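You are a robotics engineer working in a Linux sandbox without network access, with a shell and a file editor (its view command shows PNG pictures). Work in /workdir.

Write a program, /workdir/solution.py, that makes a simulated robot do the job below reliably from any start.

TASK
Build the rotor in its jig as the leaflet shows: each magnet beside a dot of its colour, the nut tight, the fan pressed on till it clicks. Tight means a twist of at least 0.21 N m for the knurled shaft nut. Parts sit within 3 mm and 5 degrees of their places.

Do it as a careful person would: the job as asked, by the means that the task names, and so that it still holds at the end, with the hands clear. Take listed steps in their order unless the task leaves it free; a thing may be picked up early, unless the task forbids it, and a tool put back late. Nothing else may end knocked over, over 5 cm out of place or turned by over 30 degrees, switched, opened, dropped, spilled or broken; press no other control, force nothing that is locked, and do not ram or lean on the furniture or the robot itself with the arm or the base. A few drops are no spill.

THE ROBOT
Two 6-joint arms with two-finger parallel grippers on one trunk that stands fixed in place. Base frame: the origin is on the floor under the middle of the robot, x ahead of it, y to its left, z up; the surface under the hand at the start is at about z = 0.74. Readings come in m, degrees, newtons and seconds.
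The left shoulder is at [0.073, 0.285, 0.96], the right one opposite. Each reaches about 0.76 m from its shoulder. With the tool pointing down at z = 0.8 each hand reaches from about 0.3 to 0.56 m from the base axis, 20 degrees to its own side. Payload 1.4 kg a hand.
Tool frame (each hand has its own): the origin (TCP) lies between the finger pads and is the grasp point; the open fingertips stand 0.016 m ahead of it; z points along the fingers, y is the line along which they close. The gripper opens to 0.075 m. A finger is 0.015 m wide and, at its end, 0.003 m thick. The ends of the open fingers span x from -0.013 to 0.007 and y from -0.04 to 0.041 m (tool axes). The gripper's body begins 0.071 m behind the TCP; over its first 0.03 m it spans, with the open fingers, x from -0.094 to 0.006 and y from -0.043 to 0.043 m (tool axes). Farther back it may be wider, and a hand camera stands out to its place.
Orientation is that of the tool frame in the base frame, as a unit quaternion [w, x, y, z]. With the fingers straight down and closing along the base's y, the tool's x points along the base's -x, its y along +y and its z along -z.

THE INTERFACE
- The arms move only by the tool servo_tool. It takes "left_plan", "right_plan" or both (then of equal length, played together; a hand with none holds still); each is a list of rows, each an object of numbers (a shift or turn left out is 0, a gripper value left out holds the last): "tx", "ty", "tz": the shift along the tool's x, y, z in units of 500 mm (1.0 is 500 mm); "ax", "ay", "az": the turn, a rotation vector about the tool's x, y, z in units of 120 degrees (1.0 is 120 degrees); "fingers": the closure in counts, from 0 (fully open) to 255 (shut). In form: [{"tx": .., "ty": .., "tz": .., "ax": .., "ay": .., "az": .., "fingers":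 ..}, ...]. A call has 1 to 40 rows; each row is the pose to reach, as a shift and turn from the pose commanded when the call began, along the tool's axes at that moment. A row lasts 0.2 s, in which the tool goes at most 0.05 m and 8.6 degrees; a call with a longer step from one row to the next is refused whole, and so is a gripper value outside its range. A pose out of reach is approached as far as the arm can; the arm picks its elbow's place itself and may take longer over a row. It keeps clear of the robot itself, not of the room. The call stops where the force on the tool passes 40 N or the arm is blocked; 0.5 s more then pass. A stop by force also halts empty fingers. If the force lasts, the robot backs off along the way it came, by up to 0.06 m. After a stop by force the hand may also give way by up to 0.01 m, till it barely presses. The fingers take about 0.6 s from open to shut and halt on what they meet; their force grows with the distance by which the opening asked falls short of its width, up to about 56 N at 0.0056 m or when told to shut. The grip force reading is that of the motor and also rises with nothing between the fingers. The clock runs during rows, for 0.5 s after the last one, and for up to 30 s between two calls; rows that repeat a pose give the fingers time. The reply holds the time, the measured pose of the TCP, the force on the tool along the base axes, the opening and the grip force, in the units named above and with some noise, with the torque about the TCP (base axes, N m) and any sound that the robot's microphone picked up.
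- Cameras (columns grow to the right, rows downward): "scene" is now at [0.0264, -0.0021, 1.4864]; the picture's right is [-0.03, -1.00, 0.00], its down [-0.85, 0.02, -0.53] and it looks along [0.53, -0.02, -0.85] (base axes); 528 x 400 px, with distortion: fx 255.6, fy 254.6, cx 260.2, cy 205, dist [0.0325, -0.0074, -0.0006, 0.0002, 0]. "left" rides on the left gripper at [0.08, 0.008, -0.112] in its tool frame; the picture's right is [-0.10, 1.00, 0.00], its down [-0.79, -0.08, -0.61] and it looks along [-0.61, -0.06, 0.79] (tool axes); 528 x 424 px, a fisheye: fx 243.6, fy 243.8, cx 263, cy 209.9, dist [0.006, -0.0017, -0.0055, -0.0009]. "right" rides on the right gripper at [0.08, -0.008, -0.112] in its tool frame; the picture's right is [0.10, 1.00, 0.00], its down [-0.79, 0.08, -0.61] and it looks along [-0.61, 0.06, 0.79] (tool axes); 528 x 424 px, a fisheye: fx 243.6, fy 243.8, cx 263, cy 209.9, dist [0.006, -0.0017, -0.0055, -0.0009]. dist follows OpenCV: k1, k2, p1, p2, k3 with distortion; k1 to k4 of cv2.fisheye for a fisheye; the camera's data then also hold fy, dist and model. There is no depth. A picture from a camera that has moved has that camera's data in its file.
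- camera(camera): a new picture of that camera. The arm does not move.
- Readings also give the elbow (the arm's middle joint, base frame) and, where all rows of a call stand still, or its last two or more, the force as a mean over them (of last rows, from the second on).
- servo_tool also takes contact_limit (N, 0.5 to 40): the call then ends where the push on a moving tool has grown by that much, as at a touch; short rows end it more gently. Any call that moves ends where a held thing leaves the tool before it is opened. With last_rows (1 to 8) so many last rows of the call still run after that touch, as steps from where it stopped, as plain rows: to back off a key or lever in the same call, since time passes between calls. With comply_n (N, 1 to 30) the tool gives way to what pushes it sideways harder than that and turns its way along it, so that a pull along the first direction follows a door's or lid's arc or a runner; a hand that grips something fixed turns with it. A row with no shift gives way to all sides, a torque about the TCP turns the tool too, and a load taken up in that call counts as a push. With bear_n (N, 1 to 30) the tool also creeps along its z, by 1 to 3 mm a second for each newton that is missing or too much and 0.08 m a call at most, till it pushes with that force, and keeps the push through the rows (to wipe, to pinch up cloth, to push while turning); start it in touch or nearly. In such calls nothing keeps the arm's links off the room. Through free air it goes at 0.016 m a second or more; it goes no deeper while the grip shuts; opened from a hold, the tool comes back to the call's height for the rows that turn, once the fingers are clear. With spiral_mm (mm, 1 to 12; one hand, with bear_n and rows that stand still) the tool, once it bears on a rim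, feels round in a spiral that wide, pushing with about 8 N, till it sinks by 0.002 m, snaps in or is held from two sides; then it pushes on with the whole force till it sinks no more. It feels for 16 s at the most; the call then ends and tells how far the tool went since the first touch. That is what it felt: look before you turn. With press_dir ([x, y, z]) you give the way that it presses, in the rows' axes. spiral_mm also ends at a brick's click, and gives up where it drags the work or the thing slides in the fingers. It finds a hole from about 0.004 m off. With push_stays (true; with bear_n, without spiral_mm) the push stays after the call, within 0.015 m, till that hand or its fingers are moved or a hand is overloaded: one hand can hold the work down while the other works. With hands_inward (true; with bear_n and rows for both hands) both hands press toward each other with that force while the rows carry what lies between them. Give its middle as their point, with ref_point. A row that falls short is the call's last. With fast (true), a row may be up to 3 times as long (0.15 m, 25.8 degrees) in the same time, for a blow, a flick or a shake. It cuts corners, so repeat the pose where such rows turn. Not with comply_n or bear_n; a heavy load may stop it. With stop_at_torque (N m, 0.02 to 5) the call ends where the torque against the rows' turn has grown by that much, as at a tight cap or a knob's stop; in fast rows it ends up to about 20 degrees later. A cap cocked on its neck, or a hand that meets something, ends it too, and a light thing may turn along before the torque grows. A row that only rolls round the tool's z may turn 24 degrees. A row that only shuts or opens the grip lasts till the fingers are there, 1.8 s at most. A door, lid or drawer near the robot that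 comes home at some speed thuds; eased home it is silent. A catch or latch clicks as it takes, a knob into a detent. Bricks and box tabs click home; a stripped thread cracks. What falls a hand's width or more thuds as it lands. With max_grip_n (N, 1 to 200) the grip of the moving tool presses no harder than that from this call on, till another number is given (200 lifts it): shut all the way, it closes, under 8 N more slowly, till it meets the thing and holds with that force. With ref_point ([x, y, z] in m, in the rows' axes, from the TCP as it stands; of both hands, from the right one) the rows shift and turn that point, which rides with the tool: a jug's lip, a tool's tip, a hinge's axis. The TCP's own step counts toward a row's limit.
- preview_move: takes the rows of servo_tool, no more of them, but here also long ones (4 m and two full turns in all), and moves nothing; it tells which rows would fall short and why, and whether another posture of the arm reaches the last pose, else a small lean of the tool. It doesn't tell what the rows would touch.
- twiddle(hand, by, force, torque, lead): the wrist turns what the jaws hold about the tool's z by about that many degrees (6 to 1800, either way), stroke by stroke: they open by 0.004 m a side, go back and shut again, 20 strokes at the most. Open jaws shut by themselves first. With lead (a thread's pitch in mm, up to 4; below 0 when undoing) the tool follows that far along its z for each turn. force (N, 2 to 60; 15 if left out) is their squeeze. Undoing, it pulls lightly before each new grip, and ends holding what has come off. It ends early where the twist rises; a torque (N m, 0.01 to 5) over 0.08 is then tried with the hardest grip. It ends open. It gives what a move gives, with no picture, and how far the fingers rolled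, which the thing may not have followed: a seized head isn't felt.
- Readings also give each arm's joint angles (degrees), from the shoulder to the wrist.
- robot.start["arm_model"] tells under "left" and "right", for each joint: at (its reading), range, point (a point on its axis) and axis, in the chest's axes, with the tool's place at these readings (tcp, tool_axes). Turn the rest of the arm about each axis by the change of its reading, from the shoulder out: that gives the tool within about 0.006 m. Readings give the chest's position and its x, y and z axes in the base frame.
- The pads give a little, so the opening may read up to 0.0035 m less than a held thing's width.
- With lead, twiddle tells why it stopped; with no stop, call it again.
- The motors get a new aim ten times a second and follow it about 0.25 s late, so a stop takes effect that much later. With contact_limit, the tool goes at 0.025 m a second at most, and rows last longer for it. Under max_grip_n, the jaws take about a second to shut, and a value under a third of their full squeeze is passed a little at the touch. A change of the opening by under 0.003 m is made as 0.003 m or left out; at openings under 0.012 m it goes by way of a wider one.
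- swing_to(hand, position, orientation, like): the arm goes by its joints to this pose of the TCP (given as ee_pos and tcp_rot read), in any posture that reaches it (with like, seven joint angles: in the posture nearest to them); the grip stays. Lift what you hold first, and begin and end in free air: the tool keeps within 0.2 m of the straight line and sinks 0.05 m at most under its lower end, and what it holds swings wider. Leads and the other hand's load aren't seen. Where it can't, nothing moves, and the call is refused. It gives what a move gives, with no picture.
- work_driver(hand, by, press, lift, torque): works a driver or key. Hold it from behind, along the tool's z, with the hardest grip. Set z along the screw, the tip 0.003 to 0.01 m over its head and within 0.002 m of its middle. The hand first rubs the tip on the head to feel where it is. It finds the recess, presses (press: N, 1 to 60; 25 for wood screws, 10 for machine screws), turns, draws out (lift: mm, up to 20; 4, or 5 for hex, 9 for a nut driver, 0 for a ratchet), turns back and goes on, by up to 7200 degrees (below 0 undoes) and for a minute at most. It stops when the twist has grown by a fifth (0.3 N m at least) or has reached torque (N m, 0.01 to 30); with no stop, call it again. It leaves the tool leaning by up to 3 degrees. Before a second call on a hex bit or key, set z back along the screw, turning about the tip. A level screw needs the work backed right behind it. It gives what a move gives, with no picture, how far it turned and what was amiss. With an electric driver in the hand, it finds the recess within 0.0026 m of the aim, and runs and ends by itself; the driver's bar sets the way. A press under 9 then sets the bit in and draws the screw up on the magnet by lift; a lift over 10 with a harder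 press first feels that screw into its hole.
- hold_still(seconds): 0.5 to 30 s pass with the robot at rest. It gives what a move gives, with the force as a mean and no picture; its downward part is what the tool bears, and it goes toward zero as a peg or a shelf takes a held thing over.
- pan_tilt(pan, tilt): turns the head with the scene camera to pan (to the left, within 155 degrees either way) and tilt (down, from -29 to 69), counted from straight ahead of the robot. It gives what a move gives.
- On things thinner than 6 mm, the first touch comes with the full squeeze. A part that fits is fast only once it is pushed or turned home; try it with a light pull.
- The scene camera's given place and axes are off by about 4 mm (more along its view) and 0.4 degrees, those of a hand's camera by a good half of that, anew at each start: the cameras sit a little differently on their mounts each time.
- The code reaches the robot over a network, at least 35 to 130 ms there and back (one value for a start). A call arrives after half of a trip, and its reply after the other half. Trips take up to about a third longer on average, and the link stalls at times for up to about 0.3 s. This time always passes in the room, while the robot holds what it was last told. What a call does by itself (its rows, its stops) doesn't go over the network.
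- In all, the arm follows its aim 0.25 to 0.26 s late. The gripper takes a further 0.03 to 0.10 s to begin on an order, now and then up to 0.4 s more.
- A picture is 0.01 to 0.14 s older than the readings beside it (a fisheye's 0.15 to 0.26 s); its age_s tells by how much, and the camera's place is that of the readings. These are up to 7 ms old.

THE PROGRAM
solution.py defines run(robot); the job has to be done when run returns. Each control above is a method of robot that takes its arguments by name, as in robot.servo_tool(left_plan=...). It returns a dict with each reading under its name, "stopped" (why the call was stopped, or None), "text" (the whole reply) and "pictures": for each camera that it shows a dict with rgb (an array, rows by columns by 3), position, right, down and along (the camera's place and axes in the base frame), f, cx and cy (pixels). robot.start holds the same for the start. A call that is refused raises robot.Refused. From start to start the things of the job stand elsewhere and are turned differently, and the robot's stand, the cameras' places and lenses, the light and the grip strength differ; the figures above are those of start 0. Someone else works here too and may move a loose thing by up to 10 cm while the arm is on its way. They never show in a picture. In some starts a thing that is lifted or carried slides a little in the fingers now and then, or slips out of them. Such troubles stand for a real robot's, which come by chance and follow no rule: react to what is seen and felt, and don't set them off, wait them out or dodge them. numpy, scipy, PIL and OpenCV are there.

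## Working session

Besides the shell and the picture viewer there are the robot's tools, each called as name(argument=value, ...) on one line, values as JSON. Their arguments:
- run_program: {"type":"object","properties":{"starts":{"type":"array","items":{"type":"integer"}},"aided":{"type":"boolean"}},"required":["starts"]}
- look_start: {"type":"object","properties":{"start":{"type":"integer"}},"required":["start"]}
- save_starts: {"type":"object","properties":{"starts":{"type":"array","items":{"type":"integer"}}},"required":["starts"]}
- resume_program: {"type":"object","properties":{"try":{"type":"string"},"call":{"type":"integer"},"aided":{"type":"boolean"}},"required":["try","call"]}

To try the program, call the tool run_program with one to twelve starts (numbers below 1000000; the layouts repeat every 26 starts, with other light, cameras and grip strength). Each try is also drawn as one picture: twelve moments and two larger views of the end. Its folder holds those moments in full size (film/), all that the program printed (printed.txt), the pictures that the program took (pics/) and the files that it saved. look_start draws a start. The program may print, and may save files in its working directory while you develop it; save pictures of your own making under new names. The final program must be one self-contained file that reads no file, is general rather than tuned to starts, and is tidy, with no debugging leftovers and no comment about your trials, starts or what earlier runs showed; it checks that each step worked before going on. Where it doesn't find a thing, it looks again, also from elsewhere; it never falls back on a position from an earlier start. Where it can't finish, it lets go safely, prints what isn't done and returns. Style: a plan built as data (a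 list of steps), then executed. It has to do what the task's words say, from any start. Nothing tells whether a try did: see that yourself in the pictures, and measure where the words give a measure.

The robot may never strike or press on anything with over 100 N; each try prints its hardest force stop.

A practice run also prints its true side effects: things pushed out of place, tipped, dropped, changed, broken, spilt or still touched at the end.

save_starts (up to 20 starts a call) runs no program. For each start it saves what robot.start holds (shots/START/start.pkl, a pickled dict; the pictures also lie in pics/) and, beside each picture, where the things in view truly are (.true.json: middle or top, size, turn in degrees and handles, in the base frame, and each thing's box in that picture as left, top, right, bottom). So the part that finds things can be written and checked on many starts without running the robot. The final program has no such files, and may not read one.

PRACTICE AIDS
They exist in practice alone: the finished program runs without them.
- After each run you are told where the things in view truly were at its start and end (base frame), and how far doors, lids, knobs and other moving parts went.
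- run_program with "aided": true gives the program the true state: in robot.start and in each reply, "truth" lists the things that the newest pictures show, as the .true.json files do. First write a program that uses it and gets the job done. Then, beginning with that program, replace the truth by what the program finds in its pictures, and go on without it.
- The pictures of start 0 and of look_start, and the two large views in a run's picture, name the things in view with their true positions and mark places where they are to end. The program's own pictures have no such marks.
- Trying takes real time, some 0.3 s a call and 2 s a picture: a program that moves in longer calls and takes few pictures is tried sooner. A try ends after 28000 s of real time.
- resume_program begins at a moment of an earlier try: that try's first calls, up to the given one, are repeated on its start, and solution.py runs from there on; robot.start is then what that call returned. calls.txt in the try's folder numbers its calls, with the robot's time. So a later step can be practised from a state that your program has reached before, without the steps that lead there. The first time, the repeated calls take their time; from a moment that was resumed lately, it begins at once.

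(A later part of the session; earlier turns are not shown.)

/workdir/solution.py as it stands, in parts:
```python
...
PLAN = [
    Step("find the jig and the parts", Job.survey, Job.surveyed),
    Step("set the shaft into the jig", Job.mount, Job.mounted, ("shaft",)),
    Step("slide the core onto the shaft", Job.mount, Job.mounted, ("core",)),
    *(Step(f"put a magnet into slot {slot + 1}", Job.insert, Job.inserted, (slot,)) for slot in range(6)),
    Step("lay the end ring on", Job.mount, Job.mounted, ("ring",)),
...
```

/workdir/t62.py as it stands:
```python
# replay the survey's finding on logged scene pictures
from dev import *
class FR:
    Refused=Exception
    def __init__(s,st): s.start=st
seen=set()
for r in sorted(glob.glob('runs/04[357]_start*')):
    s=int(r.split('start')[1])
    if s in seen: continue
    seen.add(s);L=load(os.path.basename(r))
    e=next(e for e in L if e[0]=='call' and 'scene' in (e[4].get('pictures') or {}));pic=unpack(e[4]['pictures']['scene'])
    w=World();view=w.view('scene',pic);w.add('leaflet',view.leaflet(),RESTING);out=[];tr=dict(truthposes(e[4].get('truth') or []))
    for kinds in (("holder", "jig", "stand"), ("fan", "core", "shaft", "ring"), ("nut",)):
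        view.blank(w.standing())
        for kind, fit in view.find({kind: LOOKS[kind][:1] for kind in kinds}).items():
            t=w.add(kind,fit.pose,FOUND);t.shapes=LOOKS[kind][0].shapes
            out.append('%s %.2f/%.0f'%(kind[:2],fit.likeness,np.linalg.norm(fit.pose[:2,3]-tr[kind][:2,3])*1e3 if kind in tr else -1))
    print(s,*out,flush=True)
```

```bash
cd /workdir && cat src/e_arm.py src/f_plan.py
```

```text
# ---------------------------------------------------------------- driving the arms

OPEN = 75 * MM
FRICTION = DEG * np.array([0.04, 0.28, 0.13, 0.5, 0.45, 0.37])
STIFFNESS = np.array([400, 400, 400, 14, 14, 14])
WEIGHT = {"shaft": 1.6, "core": 3.8, "ring": 0.9, "nut": 0.4}
MOST_BIAS = spread(4, 4, 4, 1, 1, 1)
LEAST_BEND = 10 * DEG   # a straighter elbow may flip over and stick


class Trouble(Exception):
    """A step didn't go as it should."""


class Rig:
    """The robot, with its latest readings and what has been learnt from them."""

    def __init__(self, robot):
        self.robot, self.world, self.state, self.snapped = robot, World(), {}, False
        self.take(robot.start)
        self.arms = {hand: Arm(self, hand) for hand in HANDS}

    def take(self, reply):
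        self.state.update(reply)
        self.snapped |= any(line.startswith("heard") and ("snap" in line or "click" in line)
                            for line in reply.get("text", "").splitlines())
        for hand in HANDS:
            self.world.note(hand, self.reading(hand))
            self.world.width[hand] = self.state[hand + "_width"]

    def reading(self, hand):
        w, x, y, z = self.state[hand + "_tcp_rot"]
        return pose(self.state[hand + "_ee_pos"], Rotation.from_quat([x, y, z, w]).as_matrix())

    def call(self, control, **arguments):
        try:
            reply = getattr(self.robot, control)(**arguments)
        except self.robot.Refused as refusal:
            raise Trouble(f"{control} was refused: {refusal}") from None
        self.take(reply)
        return reply

    def picture(self, camera):
        time.sleep(0.5)
        return Picture(self.call("camera", camera=camera)["pictures"][camera])


class Arm:
    """Poses given to an arm are true ones; only its aim is counted as the readings are."""

    def __init__(self, rig, hand):
        self.rig, self.world, self.hand = rig, rig.world, hand
        self.aim, self.aim_known, self.bias = rig.reading(hand), False, np.zeros(6)
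        self.held, self.held_width = None, 0.0

    @property
    def tool(self):
        return self.world.tool(self.hand)

    @property
    def width(self):
        return self.world.width[self.hand]

    def send(self, aims, width=None, **options):
        """Play a list of aims, in steps and calls as long as servo_tool takes them."""
        steps = []
        for last, aim in zip([self.aim] + aims, aims):
            steps += along(last, aim, 45 * MM, 8 * DEG)
        for part in np.array_split(steps, len(steps) // 20 + 1):
            rows = []
            for step in inverse(self.aim) @ part:
                values = np.r_[step[:3, 3] / 0.5, Rotation.from_matrix(step[:3, :3]).as_rotvec() / (120 * DEG)]
                rows.append(dict(zip(("tx", "ty", "tz", "ax", "ay", "az"), values.tolist())))
                if width is not None:
                    rows[-1]["fingers"] = int(np.clip(round(255 * (1 - width / OPEN)), 0, 255))
            reply = self.rig.call("servo_tool", **{self.hand + "_plan": rows}, **options)
            self.aim = part[-1]
            stopped = reply["stopped"] or ("the arm can't go there" if "out of reach" in reply["text"] else None)
            if stopped:
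                for arm in self.rig.arms.values():
                    arm.aim, arm.aim_known = self.rig.reading(arm.hand), False
            if self.held and self.width < 0.6 * self.held_width:
                thing, self.held, thing.upset = self.held, None, True
                self.world.put(thing, upright(*self.world.pose(thing)[:2, 3], TABLE), spread(15, 15, 0.1, 0.1, 0.1, 3))
                raise Trouble(f"the {thing.kind} slipped out of the fingers")
            if stopped:
                raise Trouble(stopped)

    def grip(self, width, force=200):
        self.send([self.aim], width, max_grip_n=force)

    def shut_on(self, grip, what):
        self.grip(0, grip.force)
        if not -3.5 * MM < self.width - grip.width < 0.4 * MM:
            raise Trouble(f"the grip missed the {what}")

    def find_aim(self):
        """After a stop the robot's own aim is not known: set it anew, where the arm stands."""
        if not self.aim_known:
            self.aim, self.aim_known = self.rig.reading(self.hand), True
            self.rig.call("swing_to", hand=self.hand, position=self.aim[:3, 3].tolist(),
                          orientation=self.rig.state[self.hand + "_tcp_rot"],
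                          like=self.rig.state[self.hand + "_joint angles"])

    def aim_for(self, q, way, push):
        """The aim that brings joints, moving that way, to q: they stop short, and give under a load or a push."""
        T, axes, points = forward(self.hand, q)
        weight = (WEIGHT.get(self.held.kind, 0) if self.held else 0) - push
        sag = weight * (np.cross(T[:3, 3] - points, UP) * axes).sum(1) / STIFFNESS
        slack = FRICTION * np.tanh(np.cbrt(4 * way / FRICTION))
        aim = nudged(forward(self.hand, q + sag + slack)[0], self.bias)
        return forward(self.hand, joints_for(self.hand, aim, LEAST_BEND)[0])[0]

    def follow(self, goals, rest=2, push=0.0):
        """Take the tool through the goals, pushing down with a force at each, and rest for some rows."""
        self.find_aim()
        joints = [self.world.joints[self.hand]] * 3
        joints += [joints_for(self.hand, self.world.reading_for(self.hand, goal))[0] for goal in goals]
        aims = [self.aim_for(q, q - before, force)
                for before, q, force in zip(joints, joints[3:], np.broadcast_to(push, len(goals)))]
        self.send(aims + aims[-1:] * rest)

    def line(self, goal, step=12 * MM):
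        self.follow(along(self.tool, goal, step, 5 * DEG))

    def travel(self, goal):
        """Go through free air, round whatever stands in the way."""
        points = np.vstack([finger_cloud(self.width), BODY_CLOUD])
        if self.held:
            points = np.vstack([points, carry(self.held.base, cloud(self.held.shapes, 8 * MM))])
        self.bias *= np.exp(-np.linalg.norm(gap(self.tool, goal)[:3]) / 0.3)
        for corner in route(self.hand, self.tool, goal, points, self.world.standing()):
            self.follow(between(self.hand, self.tool, corner, 35 * MM, 7 * DEG), rest=0)

    def settle(self, goal, point, within, tries=8):
        """Bring the tool to goal, so that a point given in its axes is within (across, up, tilt) of its place."""
        for attempt in range(tries):
            miss, twist = carry(goal, point) - carry(self.tool, point), gap(self.tool, goal)[3:]
            off = np.array([np.linalg.norm(miss[:2]), abs(miss[2]), np.linalg.norm(twist)])
            if (off < np.multiply(within, 1 + 0.1 * attempt)).all():
                return
            self.line(goal)
            force = np.linalg.norm(self.rig.state[self.hand + "_force"])
            if force > 12 and np.linalg.norm(gap(self.tool, goal)[:3]) > 6 * MM:
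                raise Trouble("something is in the hand's way")
            self.bias = np.clip(self.bias + 0.3 * gap(self.tool, goal), -MOST_BIAS, MOST_BIAS)

    def bear(self, rotation, pushes, shift=0.0):
        """Press down with the fingertips where they stand, with one force after the other, or drag them along."""
        there = pose(carry(self.tool, TIP) - rotation @ TIP, rotation)
        self.follow([shifted(there, shift * share) for share in np.linspace(0, 1, len(pushes))], push=pushes)


# ---------------------------------------------------------------- choosing grips and ways

PAD, TIP = np.array([0, 0, 9 * MM]), np.array([5.9 * MM, 0, 15.6 * MM])
Grip = namedtuple("Grip", "tips width room force headings frame point roll", defaults=[PAD, 0.0])
ANY_HEADING, ALONG, ACROSS = DEG * np.arange(-180, 180, 5), (0, np.pi), (np.pi / 2, -np.pi / 2)


def grip_on(lie, x, tips, width, room, force, headings):
    """A grip on a part that lies so: where along it, the fingertips' height, its width, extra opening, squeeze in N."""
    return Grip(tips * MM, width * MM, room * MM, force, headings, inverse(lie) @ pose([x * MM, 0, 0]))


GRIPS = {
    "shaft": [grip_on(STANDING, 0, 80, 12, 24, 45, ANY_HEADING), grip_on(ON_STUB, -21, 40, 13.4, 20, 200, ALONG),
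              grip_on(ON_TIP, -24, 4, 13.4, 20, 200, ALONG[:1]), grip_on(ON_TIP, 42, 23, 12, 20, 200, ALONG[1:]),
              grip_on(ON_TIP, 17, 39, 5.2, 22, 200, ACROSS)],
    "core": [grip_on(STANDING, 0, 12, 56, 19, 50, ANY_HEADING), grip_on(OVERTURNED["core"], 0, 8, 56, 19, 200, ALONG),
             grip_on(ON_RIM["core"], -5, 19, 56, 19, 200, ALONG), grip_on(ON_RIM["core"], 0, 20, 32, 20, 200, ACROSS)],
    "ring": [grip_on(STANDING, 0, 5.5, 28, 18, 40, ANY_HEADING), grip_on(OVERTURNED["ring"], 0, 3, 54, 18, 40, ALONG)],
    "nut": [grip_on(STANDING, 0, 4, 28, 16, 40, ANY_HEADING),
            grip_on(ON_RIM["nut"], -4.5, 5, 28, 16, 40, ALONG), grip_on(ON_RIM["nut"], 0, 10, 12, 16, 40, ACROSS)],
    "fan": [grip_on(STANDING, 0, 3, 54, 18, 35, ANY_HEADING), grip_on(OVERTURNED["fan"], 0, 2, 54, 18, 35, ALONG),
            grip_on(ON_RIM["fan"], -3, 18, 54, 18, 35, ALONG), grip_on(ON_RIM["fan"], 0, 30, 15, 16, 35, ACROSS)],
    **dict.fromkeys(MAGNETS, [
        grip_on(STANDING, 0, 20, 16, 12, 50, ALONG), grip_on(STANDING, 0, 20, 5, 14, 50, ACROSS),
        *(grip_on(FLAT, x, 0.8, 16, 12, 50, ALONG) for x in (-9.5, 9.5)), grip_on(FLAT, 0, 0.8, 32, 12, 50, ACROSS),
        *(grip_on(ON_EDGE, x, 3, 5, 14, 50, ALONG) for x in (-8, 8)), grip_on(ON_EDGE, 0, 5, 32, 12, 50, ACROSS)]),
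}
# An end of a move: the poses that a part may have there, how far it goes straight up, the fingers' share of room.
End = namedtuple("End", "poses rise opening")
# A hold has the tool's pose in the part's axes, and tells which pose is picked at each end.
Hold = namedtuple("Hold", "cost hand grip tool picks")
NO_HOLD = Hold(np.inf, None, None, None, None)
RUN_UP = 55 * MM
PITCHES = DEG * np.r_[10:55:2.5, 55:71:5]
PARKED = {hand: pose([0.28, 0.5 * SIDE[hand], 0.98], pointing(45 * DEG * SIDE[hand], 10 * DEG)) for hand in HANDS}


def cloud(shapes, step):
    return np.vstack([shape.edges(np.ones(3), step)[:, :3] for shape in shapes])


FINGER_CLOUD = {side: np.vstack([cloud(FINGERS[side][:3], 4 * MM), cloud(FINGERS[side][3:], 11 * MM)])
                for side in FINGERS}
BODY_CLOUD = cloud(PALM + CAMERA_ARM, 12 * MM)


def finger_cloud(width):
    return np.vstack([points + [0, side * width / 2, 0] for side, points in FINGER_CLOUD.items()])


def distances(points, scene, far=25 * MM):
    """How near a cloud of points comes to each body of a scene."""
    out = np.full(len(scene), far)
    low, high = points.min(0), points.max(0)
    for k, (shapes, T) in enumerate(scene):
        for shape in shapes:
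            middle = carry(T, shape.middle)
            if np.linalg.norm(middle - np.clip(middle, low, high)) < shape.bound + far:
                out[k] = min(out[k], shape.distance((points - T[:3, 3]) @ T[:3, :3]).min())
    return out


def clearance(points, scene, far=25 * MM):
    return distances(points, scene, far).min(initial=far)


def gripping(grip, heading, pitch):
    """The tool's pose in the axes of a part that it grips."""
    R = pointing(heading, pitch, grip.roll)
    return grip.frame @ pose(np.r_[-(R @ grip.point)[:2], grip.tips - (R @ TIP)[2]], R)


def strain(hand, T):
    """The cost of working at the arm's limits."""
    ease = ease_of_reach(hand, T)
    return np.where(ease > 4, 60 / np.clip(ease, 4, 60) - 1, np.inf)


def crowding(T, width, scene):
    """The cost of the hand's nearness to things, at a pose and on its last stretch there; the fingertips may graze."""
    fingers = carry(T, finger_cloud(width)) + UP * 2 * MM
    body = np.vstack([carry(backed(T, far), BODY_CLOUD) for far in np.linspace(0, RUN_UP, 4)])
    room = np.r_[distances(fingers, scene), distances(body, scene, 40 * MM) / 2 - 2 * MM, body[:, 2].min() - TABLE]
    return np.inf if room.min() < 0.5 * MM or fingers[:, 2].min() < TABLE else 12 * np.exp(-room / (3 * MM)).sum()


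def best_hold(ends, grips, scene, hands=HANDS, failed=()):
    """The easiest hold on a part that serves at each of ends, and is unlike the tool poses that have failed."""
    options = []
    for grip in [grip for grip in grips if tilt_of(ends[0].poses[0] @ grip.frame) < 25 * DEG]:
        tools = np.array([gripping(grip, heading, pitch) for heading in grip.headings for pitch in PITCHES])
        for hand in hands:
            strains = []
            for end in ends:
                T = np.array(end.poses)[:, None] @ tools
                lean = ((pitch_of(T) / DEG - 27) / 15) ** 2 / len(ends)
                shunned = sum(8 * np.exp(-np.square((T - other) * [3, 3, 3, 10]).sum((-1, -2))) for other in failed)
                strains.append(np.maximum(strain(hand, T), strain(hand, shifted(T, UP * end.rise))) + lean + shunned)
            least = sum(each.min(0) for each in strains)
            options += [(least[i], hand, grip, tools[i], [each[:, i] - each[:, i].min() for each in strains])
                        for i in np.flatnonzero(least < np.inf)]
    best = NO_HOLD
    for cost, hand, grip, tool, extras in sorted(options, key=lambda option: option[0]):
        picks = []
        for end, extra in zip(ends, extras):
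            more, pick = np.inf, 0
            for k in np.argsort(extra)[:8]:
                if extra[k] < min(more, best.cost - cost):
                    crowd = crowding(end.poses[k] @ tool, grip.width + end.opening * grip.room, scene)
                    more, pick = min((more, pick), (extra[k] + crowd, k))
            cost, picks = cost + more, picks + [pick]
            if cost >= best.cost:
                break
        else:
            best = Hold(cost, hand, grip, tool, picks)
    return best


def best_swing(T, grip):
    """The hand, pitch, and first and last heading of the longest easy clockwise stroke round an upright part."""
    options = []
    for hand in HANDS:
        out = T[:3, 3] - SHOULDER[hand]
        headings = np.arctan2(out[1], out[0]) + DEG * np.linspace(52, -52, 17)
        for pitch in DEG * np.arange(25, 46, 5):
            ease = ease_of_reach(hand, pose(T[:3, 3]) @ [gripping(grip, heading, pitch) for heading in headings])
            worth = np.minimum(ease[ease > 10], 20).sum() - abs(pitch / DEG - 30)
            options.append((worth, hand, pitch, headings[ease > 10]))
    _, hand, pitch, headings = max(options, key=lambda option: option[0])
    return hand, pitch, headings[0], headings[-1]


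def along(start, goal, step, angle):
    """Poses from start, left out, to goal, along a straight line."""
    whole = gap(start, goal)
    count = int(max(np.linalg.norm(whole[:3]) / step, np.linalg.norm(whole[3:]) / angle)) + 1
    return [nudged(start, whole * (i + 1) / count) for i in range(count)]


def between(hand, start, goal, step, angle):
    """Poses from start, left out, to goal, along a straight line of the joints."""
    q0, q1 = joints_for(hand, start)[0], joints_for(hand, goal)[0]
    poses = np.array([forward(hand, q0 + (q1 - q0) * share)[0] for share in np.linspace(0, 1, 7)])
    legs = np.array([gap(a, b) for a, b in zip(poses, poses[1:])])
    count = 6 * max(np.linalg.norm(legs[:, :3], axis=1).max() / step, np.linalg.norm(legs[:, 3:], axis=1).max() / angle)
    return [forward(hand, q0 + (q1 - q0) * share)[0] for share in np.linspace(0, 1, int(count) + 2)[1:]]


def inward(hand, T):
    """The level direction from a pose toward a shoulder."""
    return unit((SHOULDER[hand] - T[:3, 3]) * [1, 1, 0])


def lifted(hand, T, height):
    """T raised to a height, and shifted toward the shoulder or away from it as far as the arm needs."""
    choices = [shifted(T, UP * max(height - T[2, 3], 0) + inward(hand, T) * far)
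               for far in sorted(np.arange(-15, 40) * 10 * MM, key=abs)]
    return max(choices, key=lambda choice: min(ease_of_reach(hand, choice), 12))


def backed(tool, far):
    return shifted(tool, far * unit(UP * 0.4 - tool[:3, 2]))


def level_axes(tool):
    """A level pose at the finger pads, with y along the line on which they close."""
    return upright(*carry(tool, PAD), np.arctan2(-tool[0, 1], tool[1, 1]))


def route(hand, start, goal, points, scene):
    """The corners of a low way for the hand's cloud of points that keeps clear of a scene."""
    def room(T):
        cloud_there = carry(T, points)
        return min(clearance(cloud_there, scene), cloud_there[:, 2].min() - TABLE)

    def tightness(corners):
        worst = 0.0
        for a, b in zip([start] + corners, corners):
            for T in between(hand, a, b, 12 * MM, 5 * DEG):
                needed = min(own + 0.25 * np.linalg.norm(T[:3, 3] - end[:3, 3]) for end, own in ends)
                worst = max(worst, min(needed, 22 * MM) - room(T))
        return worst

    ends = [(T, min(room(T), 8 * MM) - 2 * MM) for T in (start, goal)]
    ways = [[goal]] + [[lifted(hand, T, height) for T in (start, goal) if T[2, 3] < height] + [goal]
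                       for height in np.arange(0.82, 1.05, 0.03)]
    tried = []
    for corners in ways:
        tried.append((tightness(corners), corners))
        if tried[-1][0] <= 0:
            break
    return min(tried, key=lambda way: way[0])[1]
```

```bash
cd /workdir && cat src/g_bench.py src/h_hands.py
```

```text
# ---------------------------------------------------------------- looking at the bench

FOUND, PROPPED = spread(15, 15, 0.1, 0.1, 0.1, 6), spread(10, 10, 4, 6, 6, 6)
RESTING = spread(1.5, 1.5, 0.1, 0.1, 0.1, 2)
IN_STAND = 6 * MM   # the height of the shaft's foot in its stand
WOBBLE = spread(0, 0, 0.03, 0.25, 0.25, 0.3)
SLIP = spread(0.06, 0.01, 0.08, 0.04, 0.3, 0.3)
ABOVE, ASIDE = (15 * DEG, 40 * MM, 160 * MM), (25 * DEG, -55 * MM, 140 * MM)   # the tool's pitch, lead and height
LOOKOUTS = {hand: [pose([x, y * SIDE[hand], z], pointing(heading * DEG * SIDE[hand], pitch * DEG))
                   for x, y, z, heading, pitch in ((0.36, 0.16, 0.97, -15, 10), (0.48, 0.12, 0.93, -30, 25),
                                                   (0.5, 0.33, 0.95, 0, 15))] for hand in HANDS}


class Bench:
    """Keeps track of where everything is."""

    def __init__(self, robot):
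        self.rig = Rig(robot)
        self.world, self.arms = self.rig.world, self.rig.arms
        self.part, self.magnets, self.dots, self.rotor, self.picture = {}, [], [], None, None
        self.tried = []

    def look(self, hand, slips=(1,), **options):
        """Take a picture and learn from it; a held part may have shifted in the fingers since the last."""
        self.picture, arm = self.rig.picture(hand), self.arms[hand]
        if self.rotor:
            self.world.doubt(self.rotor, WOBBLE, self.world.pose(self.part["jig"]) @ pose(UP * 27 * MM))
        for slip in slips:
            if arm.held:
                rolls = arm.held.kind not in MAGNETS
                self.world.doubt(arm.held, slip * SLIP * [1, 1, 1, 1, 1, 1 if rolls else 0.1], level_axes(arm.tool))
            shares = self.world.observe(hand, self.picture, **options)
            if not arm.held or shares.get(arm.held, 0) > GOOD_SHARE:
                break
        return shares

    def sees(self, hand, thing, share=FAIR_SHARE):
        return self.look(hand).get(thing, 0) > share

    def parked(self, hand):
        return np.linalg.norm(gap(self.arms[hand].tool, PARKED[hand])[:3]) < 50 * MM

    def park(self, but=None):
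        for hand in HANDS:
            if hand != but and not self.parked(hand):
                self.arms[hand].travel(PARKED[hand])

    def survey(self):
        """Find everything with the head's camera, then learn each arm's errors from its own camera."""
        for thing in list(self.world.things):
            self.world.remove(thing)
        for arm in self.arms.values():
            arm.line(shifted(arm.tool, UP * max(0.97 - arm.tool[2, 3], 0)), 30 * MM)
        self.park()
        self.rig.call("pan_tilt", pan=0, tilt=55)
        picture = self.rig.picture("scene")
        view = self.world.view("scene", picture)
        self.world.add("leaflet", view.leaflet(), RESTING)
        for kinds in (("holder", "jig", "stand"), ("fan", "core", "shaft", "ring"), ("nut",)):
            view.blank(self.world.standing())
            for kind, fit in view.find({kind: LOOKS[kind][:1] for kind in kinds}).items():
                self.part[kind] = self.world.add(kind, fit.pose if fit.likeness else upright(*BENCH[1], TABLE), FOUND)
                self.part[kind].shapes = LOOKS[kind][0].shapes
        self.world.observe("scene", picture)
        for hand, arm in self.arms.items():
            self.park(but=hand)
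            for lookout in LOOKOUTS[hand][:2]:
                arm.travel(lookout)
                self.look(hand, fingers=True)
        shaft, ring = self.part["shaft"], self.part["ring"]
        if not any(self.inspect(thing, share=GOOD_SHARE) for thing in (shaft, ring)):   # from afar they look alike
            for thing, T in ((shaft, ring.base), (ring, shaft.base)):
                self.world.put(thing, view.match(thing.shapes, T, (15, 15)).pose, FOUND)

    def inspect(self, thing, stance=ABOVE, slant=0.0, share=FAIR_SHARE):
        """Look at a thing from near by; gives the view, if it is there."""
        pitch, lead, height = stance
        centre, options = carry(self.world.pose(thing), thing.shapes[0].middle * self.toppled(thing)), []
        for hand in HANDS:
            out = centre - SHOULDER[hand]
            heading = np.arctan2(out[1], out[0]) + slant
            wish = pose([*centre[:2] + polar(lead, heading), TABLE + height], pointing(heading, pitch))
            goal = lifted(hand, wish, centre[2] + 120 * MM if lead > 0 else 0)
            cost = np.linalg.norm(gap(wish, goal)[:2]) + 0.1 * np.linalg.norm(out) + 0.025 * self.parked(hand)
            options.append((cost, hand, goal))
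        _, hand, goal = min(options, key=lambda option: option[0])
        self.park(but=hand)
        if self.arms[hand].width < OPEN - 8 * MM:
            self.arms[hand].grip(OPEN)
        self.arms[hand].travel(goal)
        return self.world.view(hand, self.picture) if self.sees(hand, thing, share) else None

    def overviews(self):
        """Views of the bench from one place after another."""
        self.park()
        yield self.world.view("scene", self.rig.picture("scene"))
        for hand, arm in self.arms.items():
            for lookout in LOOKOUTS[hand]:
                self.park(but=hand)
                arm.travel(lookout)
                self.look(hand)
                yield self.world.view(hand, self.picture)

    def toppled(self, thing):
        return tilt_of(self.world.pose(thing)) > 25 * DEG

    def spot(self, thing, view):
        """Seek a thing in a view, however it may lie; tells whether it was found."""
        if thing.kind in MAGNETS:
            view.blank(self.world.scene(thing, *(self.part[kind] for kind in ("holder", "stand", "jig"))))
            view.keep(thing.kind)
        else:
            view.blank(self.world.scene(thing))
        looks = [look._replace(yaws=np.add(look.yaws, yaw_of(self.world.pose(thing) @ inverse(look.lie))))
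                 for look in LOOKS[thing.kind]]
        fit = view.find({thing.kind: looks})[thing.kind]
        if fit.likeness > 0.4:
            thing.shapes = fit.shapes
            self.prop(thing, fit.pose, view.eye)
        return fit.likeness > 0.4

    def prop(self, thing, T, eye):
        """Note where a thing seems to lie on the bench; seen against another, it lies on that, nearer to the eye."""
        scene, middle = self.world.standing(thing), carry(T, thing.shapes[0].middle)
        foot, way = np.r_[middle[:2], TABLE + 0.3 * MM], (eye - middle) / (eye - middle)[2]
        shift = way * next((up for up in MM * np.arange(18) if clearance(foot[None] + way * up, scene) > 0), 0)
        alone = clearance(carry(T, cloud(thing.shapes, 3 * MM)), scene) > 3 * MM
        self.world.put(thing, shifted(T, shift), FOUND if alone else PROPPED, about=pose(middle + shift))

    def examine(self, thing):
        """See from near by and from several sides how a thing lies; gives the last view, if it is there."""
        if self.spot(thing, self.inspect(thing, share=-1)):
            if thing.kind in OVERTURNED and not self.toppled(thing):
                self.read_face(thing)
            thing.upset = self.toppled(thing)
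            views = filter(None, (self.inspect(thing, slant=slant * DEG, share=0.42) for slant in (-40, 40, 0)))
            return next(views, None) and next(views, None)

    def read_face(self, thing):
        """A part that looks plain round its bore lies upside down."""
        view, look = self.inspect(thing, ASIDE, share=-1), LOOKS[thing.kind][-1]
        face = view.match(thing.shapes, self.world.pose(thing), (15, 15)).pose[:3, 3] + UP * thing.shapes[0].high
        points = face + MM * np.array([[*polar(radius, angle), 0] for radius in (10, 12.5, 15) for angle in FULL_TURN])
        if np.linalg.norm(view.sample(points).std(0)) < 0.15:
            thing.shapes = look.shapes
            x, y = view.level(face - view.eye, TABLE + look.lie[2, 3])
            self.world.put(thing, upright(x, y, TABLE) @ look.lie, 2 * RESTING)

    def seek(self, thing):
        """Seek a thing all over the bench, and the shaft in its stand too; gives a near view of it."""
        if thing.kind == "shaft":
            thing.shapes, thing.upset = LOOKS["shaft"][0].shapes, False
            self.world.put(thing, self.world.pose(self.part["stand"]) @ pose(UP * IN_STAND), 2 * RESTING)
            if view := self.inspect(thing, share=GOOD_SHARE):
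                return view
        for overview in self.overviews():
            view = self.spot(thing, overview) and self.examine(thing)
            if view:
                return view
        raise Trouble(f"the {thing.kind} can't be found")

    def locate(self, thing):
        """Look at a thing from near by, and seek it if it has gone; gives the view."""
        if thing.kind in MAGNETS or thing.upset:
            view = self.examine(thing)
        else:
            thing.shapes = LOOKS[thing.kind][0].shapes
            self.world.doubt(thing, RESTING)
            view = self.inspect(thing, share=0.85 if thing.kind == "holder" else GOOD_SHARE)
        view = view or self.seek(thing)
        if thing.kind in KEYED and not self.toppled(thing):
            self.read_mark(thing, view)
        return view

    def read_mark(self, thing, view):
        """Find how a shaft or core is turned, from its white mark, and the colours of the core's dots."""
        shapes = core_shapes(["purple"] * 6) if thing.kind == "core" else SHAPES["shaft"]
        yaws = DEG * np.arange(-180, 180, 4)
        for slant in (50 * DEG, -50 * DEG, None):
            at = self.world.pose(thing)[:3, 3]
            misfit = view.choose([[(shapes, upright(*at, yaw))] for yaw in yaws], view.window(shapes, pose(at), 0))
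            best = yaws[misfit.argmin()]
            rival = misfit[np.abs(wrap(yaws - best)) > 14 * DEG].min()
            if rival - misfit.min() > 0.1 * (np.median(misfit) - misfit.min()) + 1 or not slant:
                break
            view = self.inspect(thing, slant=slant) or view
        T = upright(*at, best)
        if thing.kind == "core":
            dots = carry(T, np.array([[*polar(DOT_RADIUS, angle), 32] for angle in SLOTS]) * MM)
            self.dots = ["red" if red - blue > 0.5 else "blue" for red, blue in view.tints(dots)]
            shapes = core_shapes(self.dots)
        thing.shapes = shapes
        self.world.put(thing, T, spread(0.7, 0.7, 0.2, 0.3, 0.3, 3))

    def read_magnets(self):
        """See which pockets of the holder still have a magnet, and of which colour."""
        holder = self.part["holder"]
        while self.magnets:
            self.world.remove(self.magnets.pop())
        view = self.locate(holder)
        seen, holder.shapes = self.world.pose(holder), SHAPES["holder"]
        self.world.put(holder, upright(*seen[:2, 3], TABLE, yaw_of(seen)), spread(0.7, 0.7, 0.1, 0.1, 0.1, 0.7))
        for x, y in POCKETS:
            T = self.world.pose(holder) @ upright(x * MM, y * MM, POCKET_FLOOR, np.pi / 2)
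            red, blue = np.median(view.tints(carry(T, np.outer([16, 18, 20], UP) * MM)), axis=0)
            if red > 0.75 or blue > 0.12:
                colour = "red" if red > 0.75 else "blue"
                self.magnets.append(self.world.add(colour, T, spread(0.7, 0.7, 0.1, 0.7, 0.7, 2)))


# ---------------------------------------------------------------- moving parts about

# A part may go to any of several like frames on a carrier. Heights over the frame: where the part is in full view,
# where it meets the work, where it is let go and where it comes to rest. The fingers open by a share of their room.
Place = namedtuple("Place", "carrier frames show entry free rest opening")
ANY_YAW = [upright(0, 0, 0, yaw) for yaw in FULL_TURN]
# Where to peck, in mm along and across the hand's heading and degrees of twist.
PECKS = [(0, 0, 0), (0, 0, 0), (-1.3, 0, 0), (1.3, 0, 0), (0, 1.2, 4), (0, -1.2, -4), (-2.8, 0, 0), (2.8, 0, 0),
         (0, 0, 9), (0, 0, -9)]
SLOT_PECKS = [(0, 0, 0), (0, 0, 0), (1.2, 0, 0), (-1.3, 0, 0), (0, 0.9, 0), (0, -0.9, 0), (-2.6, 0, 0), (2.4, 0, 0),
              (-1.3, 0.9, 0), (-1.3, -0.9, 0)]
EASY_HOLD = 9


class Handler(Bench):
    """Picks parts up and puts them in places."""

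    def origin(self, place):
        return self.world.pose(place.carrier) if place.carrier else pose(UP * TABLE)

    def at(self, place, height, frame=0):
        return self.origin(place) @ shifted(place.frames[frame], UP * height)

    def end(self, place):
        poses = [self.at(place, place.free, frame) for frame in range(len(place.frames))]
        return End(poses, place.show - place.free, place.opening)

    def offset(self, thing, place):
        """Where a thing is, counted from a place."""
        return carry(inverse(self.origin(place)), self.world.pose(thing)[:3, 3]) - place.frames[0][:3, 3]

    def rise(self, thing):
        """How far a part has to go straight up to come clear of everything."""
        points, scene = carry(self.world.pose(thing), cloud(thing.shapes, 3 * MM)), self.world.standing(thing)
        return next((up for up in MM * np.arange(20, 100, 5) if clearance(points + UP * up, scene) > 8 * MM), 100 * MM)

    def hold_for(self, thing, place, start=None):
        """The easiest hold for taking a part to a place, from where it is or from another place."""
        T = self.world.pose(thing)
        here = self.end(start) if start else End(T @ ANY_YAW[:None if T[2, 2] < -0.7 else 1], self.rise(thing), 1)
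        return best_hold([here, self.end(place)], GRIPS[thing.kind], self.world.standing(thing), failed=self.tried)

    def stopovers(self, thing, lie=STANDING):
        """Places where a part can be set down, each with a cost: free spots on the bench, and the shaft's stand."""
        scene, wobbly = self.world.standing(thing), thing.kind == "shaft" and lie is STANDING
        grid = [np.array([x, y, 0]) for x in np.arange(0.33, 0.61, 0.03) for y in np.arange(-0.39, 0.4, 0.03)]
        free = [spot for spot in grid if clearance(spot[None] + UP * (TABLE + 3 * MM), scene, 70 * MM) > 60 * MM]
        places = [(0, Place(self.part["stand"], ANY_YAW, 40 * MM, 28 * MM, 12 * MM, IN_STAND, 1))] if wobbly else []
        for y in (0, 0.14, -0.14, 0.28, -0.28):
            spot = min(free, key=lambda spot: np.hypot(spot[0] - 0.42, spot[1] - y))
            frames = [shifted(T, spot) @ lie for T in ANY_YAW]
            places.append((20 * wobbly, Place(None, frames, 12 * MM, 0, -2 * MM if lie is STANDING else MM, 0, 1)))
        return places

    def bring(self, thing, place):
        """Move a part to its place; where no one grip serves, set it down on the way or draw it nearer."""
        for _ in range(8):
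            cost, hold, stop = self.best_way(thing, place)
            if cost == np.inf:
                self.drag(thing)
            else:
                arm = self.pick(thing, hold)
                opening = hold.grip.width + stop.opening * hold.grip.room
                self.set_down(arm, stop._replace(frames=[stop.frames[hold.picks[1]]]), opening)
                if stop is place:
                    return
            self.locate(thing)
        raise Trouble(f"no grip on the {thing.kind} serves")

    def best_way(self, thing, place):
        """The cost, first hold and first stop of the easiest way to a place; a toppled part is first stood up."""
        T = self.world.pose(thing)
        _, lie, _, onward = min(LOOKS[thing.kind], key=lambda look: tilt_of(T @ inverse(look.lie)))
        goals = [(0, place)] if lie is STANDING else self.stopovers(thing, onward)
        ways = [(cost + hold.cost, hold, goal) for cost, goal in goals for hold in [self.hold_for(thing, goal)]]
        easy = EASY_HOLD * (1 if lie is STANDING else 2)
        for cost, stop in self.stopovers(thing, lie):
            for frames in [[frame] for frame in stop.frames] if thing.kind in KEYED + MAGNETS else [stop.frames]:
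                there, room = stop._replace(frames=frames), min(way[0] for way in ways) - 1.3 * easy - cost
                first = self.hold_for(thing, there) if room > 0 else NO_HOLD
                if first.cost < room:
                    second = min(more + self.hold_for(thing, goal, there).cost for more, goal in goals[:2])
                    ways.append((easy + cost + first.cost + min(second, 60), first, there))
        return min(ways, key=lambda way: way[0])

    def approach(self, arm, thing, tool, width):
        """Bring the opened hand to a pose that is given in a thing's axes."""
        self.park(but=arm.hand)
        arm.grip(width)
        self.tried.append(self.world.pose(thing) @ tool)
        arm.travel(backed(self.tried[-1], RUN_UP))
        for height, tries in ((4 * MM, 1), (0, 8), (0, 0)):
            if not self.sees(arm.hand, thing, FAIR_SHARE / (4 if self.toppled(thing) else 1)):
                raise Trouble(f"the {thing.kind} isn't where it was")
            arm.settle(shifted(self.world.pose(thing) @ tool, UP * height), PAD, (0.9 * MM, 0.9 * MM, 0.8 * DEG), tries)

    def pick(self, thing, hold):
        arm, thing.base = self.arms[hold.hand], thing.base @ ANY_YAW[hold.picks[0]]
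        self.approach(arm, thing, hold.tool, hold.grip.width + hold.grip.room)
        arm.shut_on(hold.grip, thing.kind)
        self.attach(arm, thing)
        self.lift(arm)
        return arm

    def attach(self, arm, thing):
        """The closing fingers centre a part and square it to their pads."""
        tool, T = arm.tool, self.world.pose(thing)
        across, pads = tool[:3, 1], level_axes(tool)
        own = across @ T[:3, :3]
        own = own * (np.abs(own) == np.abs(own).max() if thing.kind in MAGNETS or abs(own[2]) > 0.7 else [1, 1, 0])
        R = turn(np.cross(T[:3, :3] @ unit(own), across)) @ T[:3, :3]
        height = (pads[:3, 3] - T[:3, 3]) @ T[:3, 2]
        middle = carry(T, UP * height)
        T = pose(middle - across * ((middle - tool[:3, 3]) @ across) - R[:, 2] * height, R)
        self.world.put(thing, T, spread(0.6, 0.3, 0.8, 0.4, 0.7, 0.5 if thing.kind in MAGNETS else 2), arm.hand, pads)
        arm.held, arm.held_width = thing, arm.width

    def lift(self, arm):
        arm.line(shifted(arm.tool, UP * self.rise(arm.held)), 6 * MM)

    def tool_for(self, arm, place, height, dodge=(0, 0, 0)):
        """The tool's pose with the held part at a height over a place, but shifted and twisted by dodge."""
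        tool = nudged(self.at(place, height), [0, 0, 0, 0, 0, dodge[2] * DEG]) @ inverse(arm.held.base)
        return shifted(tool, level_axes(tool)[:3, :2] @ dodge[:2] * MM)

    def set_down(self, arm, place, opening):
        thing, twist = arm.held, 0
        arm.travel(self.tool_for(arm, place, place.show))
        if place.carrier:
            twist = self.enter(arm, place)
        else:
            self.straighten(arm, place)
            self.line_up(arm, place, place.show)
        self.lower(arm, place, twist)
        self.release(arm, opening)
        self.world.put(thing, self.at(place, place.rest), RESTING)
        thing.upset = self.toppled(thing) or thing.upset and not place.carrier

    def effort(self, arm, place):
        """The cost of putting the held part in a place, as it now sits in the fingers."""
        tool = self.tool_for(arm, place, place.free)
        return strain(arm.hand, tool) + crowding(tool, arm.width + 6 * MM, self.world.standing())

    def straighten(self, arm, place):
        """Look at the held part, which may have slid a good way, and undo its tilt well clear of the work.

        Tells whether it was seen to hang straight."""
        for _ in range(3):
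            seen = self.look(arm.hand, slips=(4, 15, 45)).get(arm.held, 0) > FAIR_SHARE
            if tilt_of(inverse(self.at(place, 0)) @ self.world.pose(arm.held)) < 5 * DEG:
                return seen
            if self.effort(arm, place) == np.inf:
                raise Trouble(f"the {arm.held.kind} has tipped in the fingers")
            arm.line(shifted(arm.tool, UP * 10 * MM))
            arm.follow(along(arm.tool, self.tool_for(arm, place, place.show + 12 * MM), 3 * MM, 2 * DEG))
        return False

    def line_up(self, arm, place, height, dodge=(0, 0, 0)):
        """Look and correct till the held part hangs at a height over its place; tells whether it was seen there."""
        arm.line(self.tool_for(arm, place, height, dodge), 6 * MM)
        for _ in range(5):
            seen, before = self.sees(arm.hand, arm.held), arm.tool
            arm.settle(self.tool_for(arm, place, height, dodge), arm.held.base[:3, 3], (0.6 * MM, 1.3 * MM, 1.2 * DEG))
            if np.linalg.norm(gap(before, arm.tool)[:3]) < 2 * MM:
                break
        return seen

    def feel(self, arm, place, height, dodge):
        """Move the held part toward a height, though it may be in touch, and see where it has got to."""
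        arm.line(self.tool_for(arm, place, height, dodge), 2.5 * MM)
        self.world.loosen(self.world.play[arm.hand], PLAY)
        self.look(arm.hand, slips=(2,))
        return self.offset(arm.held, place)

    def enter(self, arm, place):
        """Peck at the work till the held part goes on or in; gives the twist with which it did."""
        magnet, seat = arm.held.kind in MAGNETS, place.frames[0][:2, 3]
        short = 0.14 * (pitch_of(arm.tool) / DEG - 30)   # in a flat hand a magnet slides onward when it meets the rim
        for dodge in np.subtract(SLOT_PECKS, (short, 0, 0)) if magnet else PECKS:
            if self.straighten(arm, place) and self.line_up(arm, place, place.entry + 4 * MM, dodge):
                x, y, z = self.feel(arm, place, place.entry - 4 * MM, dodge)
                if z < place.entry - 1.3 * MM or np.hypot(x, y) < (1.5 if magnet else 3 + np.hypot(*dodge[:2])) * MM:
                    x, y, z = self.feel(arm, place, place.entry - 9 * MM, (-short, 0, 0) if magnet else dodge)
                    if z < place.entry - 4.5 * MM and np.hypot(*seat + [x, y]) < np.hypot(*seat) + 3.5 * MM:
                        return dodge[2]
                arm.follow(along(arm.tool, self.tool_for(arm, place, place.entry + 6 * MM), 4 * MM, DEG), rest=0)
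            arm.line(self.tool_for(arm, place, place.show, dodge))
        self.tried.append(arm.tool)
        raise Trouble(f"the {arm.held.kind} won't go on")

    def lower(self, arm, place, twist):
        """Let the held part down, twisting it where it binds; a twisted magnet would only turn the core."""
        height = self.offset(arm.held, place)[2]
        while height > place.free + 2 * MM:
            for more in (0, 0) if arm.held.kind in MAGNETS else (0, 4, -4, 9, -9, 15, -15):
                now = self.feel(arm, place, max(height - 10 * MM, place.free - 2 * MM), (0, 0, twist + more))[2]
                if now < max(height - 3 * MM, place.free + 2 * MM):
                    height, twist = now, twist + more
                    break
            else:
                return

    def release(self, arm, opening):
        """Take the strain off the arm, open the fingers and draw back."""
        arm.line(arm.tool)
        self.world.put(arm.held, self.world.pose(arm.held), RESTING)
        arm.held = None
        arm.grip(opening)
        arm.line(backed(arm.tool, 50 * MM), 8 * MM)

    def tips_on(self, thing, point, width, hands=HANDS, roll=0.0):
        """The easiest hold that has the fingertips, width apart, just over a point; if rolled, their corner."""
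        grip = grip_on(STANDING, 0, 1.5 + 2 * abs(roll), width / MM, 0, 0, ANY_HEADING)
        grip = grip._replace(point=TIP - [0, np.sign(roll) * 2.8 * MM, 0], roll=roll)
        hold = best_hold([End([pose(point)], 5 * MM, 0)], [grip], self.world.standing(thing), hands, self.tried)
        return hold._replace(tool=inverse(self.world.pose(thing)) @ pose(point) @ hold.tool) if hold.hand else hold

    def press(self, thing, hold, pushes, shift=None):
        """Press on a thing with the fingertips, ever harder till just after it snaps; then draw it along by shift."""
        if not hold.hand:
            raise Trouble(f"the {thing.kind} is out of reach")
        arm, last = self.arms[hold.hand], 0
        self.approach(arm, thing, hold.tool, hold.grip.width)
        rotation = arm.tool[:3, :3]
        for push in pushes:
            snapped = self.rig.snapped
            arm.bear(rotation, np.linspace(last, push, 4))
            last = push
            if snapped:
                break
        if shift is not None:
            arm.bear(rotation, np.full(12, last), shift)
        arm.bear(rotation, np.linspace(last, 0, 4))
        arm.line(backed(arm.tool, 50 * MM), 6 * MM)

    def drag(self, thing):
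        """Draw a part that can't be gripped where it is into the open, with the fingertips in its bore or behind it."""
        T, scene, options = self.world.pose(thing), self.world.standing(thing), []
        points = carry(T, cloud(thing.shapes, 4 * MM))
        low, high = points.min(0), points.max(0)
        for hand in HANDS:
            way = max((turn(UP * angle * DEG) @ inward(hand, T) for angle in (0, 20, -20, 40, -40, 80, -80)),
                      key=lambda way: min(clearance(points + (way * far + UP * 3) * MM, scene, 15 * MM)
                                          for far in (20, 55)))
            if thing.kind in BORED and abs(T[2, 2]) > 0.7:
                point = np.r_[T[:2, 3], high[2]] - way * MM
            else:
                behind = (np.ptp(points @ way) + high[2] - low[2] + 10 * MM) / 2
                point = np.r_[(low + high)[:2] / 2, low[2]] - way * behind
            options += [(self.tips_on(thing, point, 0, [hand], roll * DEG), way * 55 * MM) for roll in (0, 60, -60)]
        hold, shift = min(options, key=lambda option: option[0].cost)
        self.press(thing, hold, (3, 6), shift)
        self.world.put(thing, shifted(T, shift), FOUND)

    def lay_down(self, arm, neatly):
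        """Get rid of the held part: stand it up if that is asked and can be done, else lay it down as it hangs."""
        thing, tool = arm.held, pose([0, 0, 0], pointing(0, 25 * DEG))
        points = carry(tool, np.vstack([carry(thing.base, cloud(thing.shapes, 3 * MM)), finger_cloud(arm.width)]))
        lie = shifted(tool @ thing.base, -UP * points[:, 2].min())
        stops = [(50, place) for _, place in self.stopovers(thing, lie)] + (self.stopovers(thing) if neatly else [])
        stops = [(cost, place._replace(frames=[frame])) for cost, place in stops for frame in place.frames]
        thing.upset = True
        self.lift(arm)
        self.set_down(arm, min(stops, key=lambda stop: stop[0] + self.effort(arm, stop[1]))[1], arm.width + 16 * MM)

    def let_go(self, neatly):
        """After a mishap: set down what is held, and draw the hands back."""
        for hand, arm in self.arms.items():
            if arm.held:
                self.lay_down(arm, neatly)
            elif not self.parked(hand):
                arm.grip(arm.width + 12 * MM)
                arm.line(lifted(hand, backed(arm.tool, 20 * MM), min(arm.tool[2, 3] + 50 * MM, 0.95)), 8 * MM)
```

```bash
cd /workdir && python3 - <<'E'
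p='src/a_geom.py'
s=open(p).read()
doc='''"""Build the rotor in its jig: shaft, core, six magnets, end ring, nut and fan.

The outlines of the parts are fitted to the pictures, which tells both where the parts are and how far the arms truly
are from their readings. PLAN, at the end, lists the steps; each has a check and is done again till that passes."""

'''
if not s.startswith('"""'): open(p,'w').write(doc+s)
E
cat src/*.py > solution.py && python3 -m py_compile solution.py && wc -l solution.py && awk 'length>120' solution.py | wc -l; (timeout 500 python3 t21.py 0 4 | tail -20)
```

```text
1892 solution.py
0
0 2/5s sh r2(p42,30) co r1(p33,45) r3(p30,0) r3(p30,60) rf4(p35,30) r3(p30,0) r3(p30,60) rf5(p35,30) ri r4(p35,25) nu r1(p32,25) r p30 104 fa r1(p38,5) r3(p33,25)
4 3/8s sh l5(p50,-90) co l7(p33,45) l3(p35,0) r4(p43,60) rf5(p45,30) l4(p38,0) r6(p50,60) rf6(p45,30) ri l1(p32,-25) nu r25(p52,30) l p30 104 fa r4(p45,45) l3(p33,-25)
```

```bash
cd /workdir && (timeout 500 python3 t62.py | tail -20)
```

```text
17 ho 0.91/3 ji 0.90/-1 st 0.95/-1 fa 0.94/2 co 0.79/5 sh 0.93/5 ri 0.94/6 nu 0.75/4
20 ho 0.93/-1 ji 0.93/-1 st 0.95/-1 fa 0.95/4 co 0.83/4 sh 0.93/3 ri 0.95/7 nu 0.80/3
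21 ho 0.85/-1 ji 0.85/-1 st 0.90/-1 fa 0.88/1 co 0.70/5 sh 0.88/6 ri 0.93/3 nu 0.63/4
22 ho 0.85/-1 ji 0.88/-1 st 0.92/-1 fa 0.92/17 co 0.72/17 sh 0.90/17 ri 0.93/18 nu 0.63/15
23 ho 0.90/-1 ji 0.90/-1 st 0.94/-1 fa 0.92/3 co 0.83/3 sh 0.90/2 ri 0.94/2 nu 0.68/3
24 ho 0.92/8 ji 0.90/-1 st 0.93/-1 fa 0.94/8 co 0.76/6 sh 0.88/7 ri 0.94/4 nu 0.64/8
25 ho 0.87/-1 ji 0.88/-1 st 0.94/-1 fa 0.92/5 co 0.66/8 sh 0.88/6 ri 0.92/9 nu 0.66/4
26 ho 0.93/2 ji 0.90/-1 st 0.95/-1 fa 0.94/2 co 0.81/1 sh 0.93/4 ri 0.91/4 nu 0.77/2
35 ho 0.89/4 ji 0.92/-1 st 0.94/-1 fa 0.94/3 co 0.74/8 sh 0.91/8 ri 0.93/3 nu 0.61/5
7 ho 0.91/-1 ji 0.91/-1 st 0.93/-1 fa 0.93/10 co 0.77/11 sh 0.92/12 ri 0.94/16 nu 0.56/13
0 ho 0.93/14 ji 0.93/-1 st 0.96/-1 fa 0.95/13 co 0.83/13 sh 0.92/12 ri 0.95/15 nu 0.83/12
10 ho 0.86/-1 ji 0.86/-1 st 0.91/-1 fa 0.90/11 co 0.70/16 sh 0.89/12 ri 0.93/12 nu 0.65/12
13 ho 0.89/-1 ji 0.93/-1 st 0.94/-1 fa 0.93/11 co 0.78/9 sh 0.92/8 ri 0.95/9 nu 0.69/11
18 ho 0.89/-1 ji 0.87/-1 st 0.88/-1 fa 0.91/2 co 0.65/4 sh 0.91/4 ri 0.95/5 nu 0.46/6
19 ho 0.91/-1 ji 0.92/-1 st 0.95/-1 fa 0.92/14 co 0.75/16 sh 0.93/10 ri 0.95/13 nu 0.72/14
2 ho 0.87/-1 ji 0.90/-1 st 0.91/-1 fa 0.92/7 co 0.70/7 sh 0.89/6 ri 0.94/5 nu 0.76/6
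3 ho 0.86/-1 ji 0.88/-1 st 0.93/-1 fa 0.92/9 co 0.70/5 sh 0.92/7 ri 0.93/8 nu 0.72/6
4 ho 0.90/-1 ji 0.93/-1 st 0.95/-1 fa 0.93/12 co 0.73/7 sh 0.88/10 ri 0.94/6 nu 0.60/10
6 ho 0.91/-1 ji 0.94/-1 st 0.95/-1 fa 0.95/3 co 0.79/3 sh 0.94/4 ri 0.95/5 nu 0.72/2
9 ho 0.93/9 ji 0.93/-1 st 0.95/-1 fa 0.94/7 co 0.86/9 sh 0.91/8 ri 0.95/7 nu 0.80/12
```

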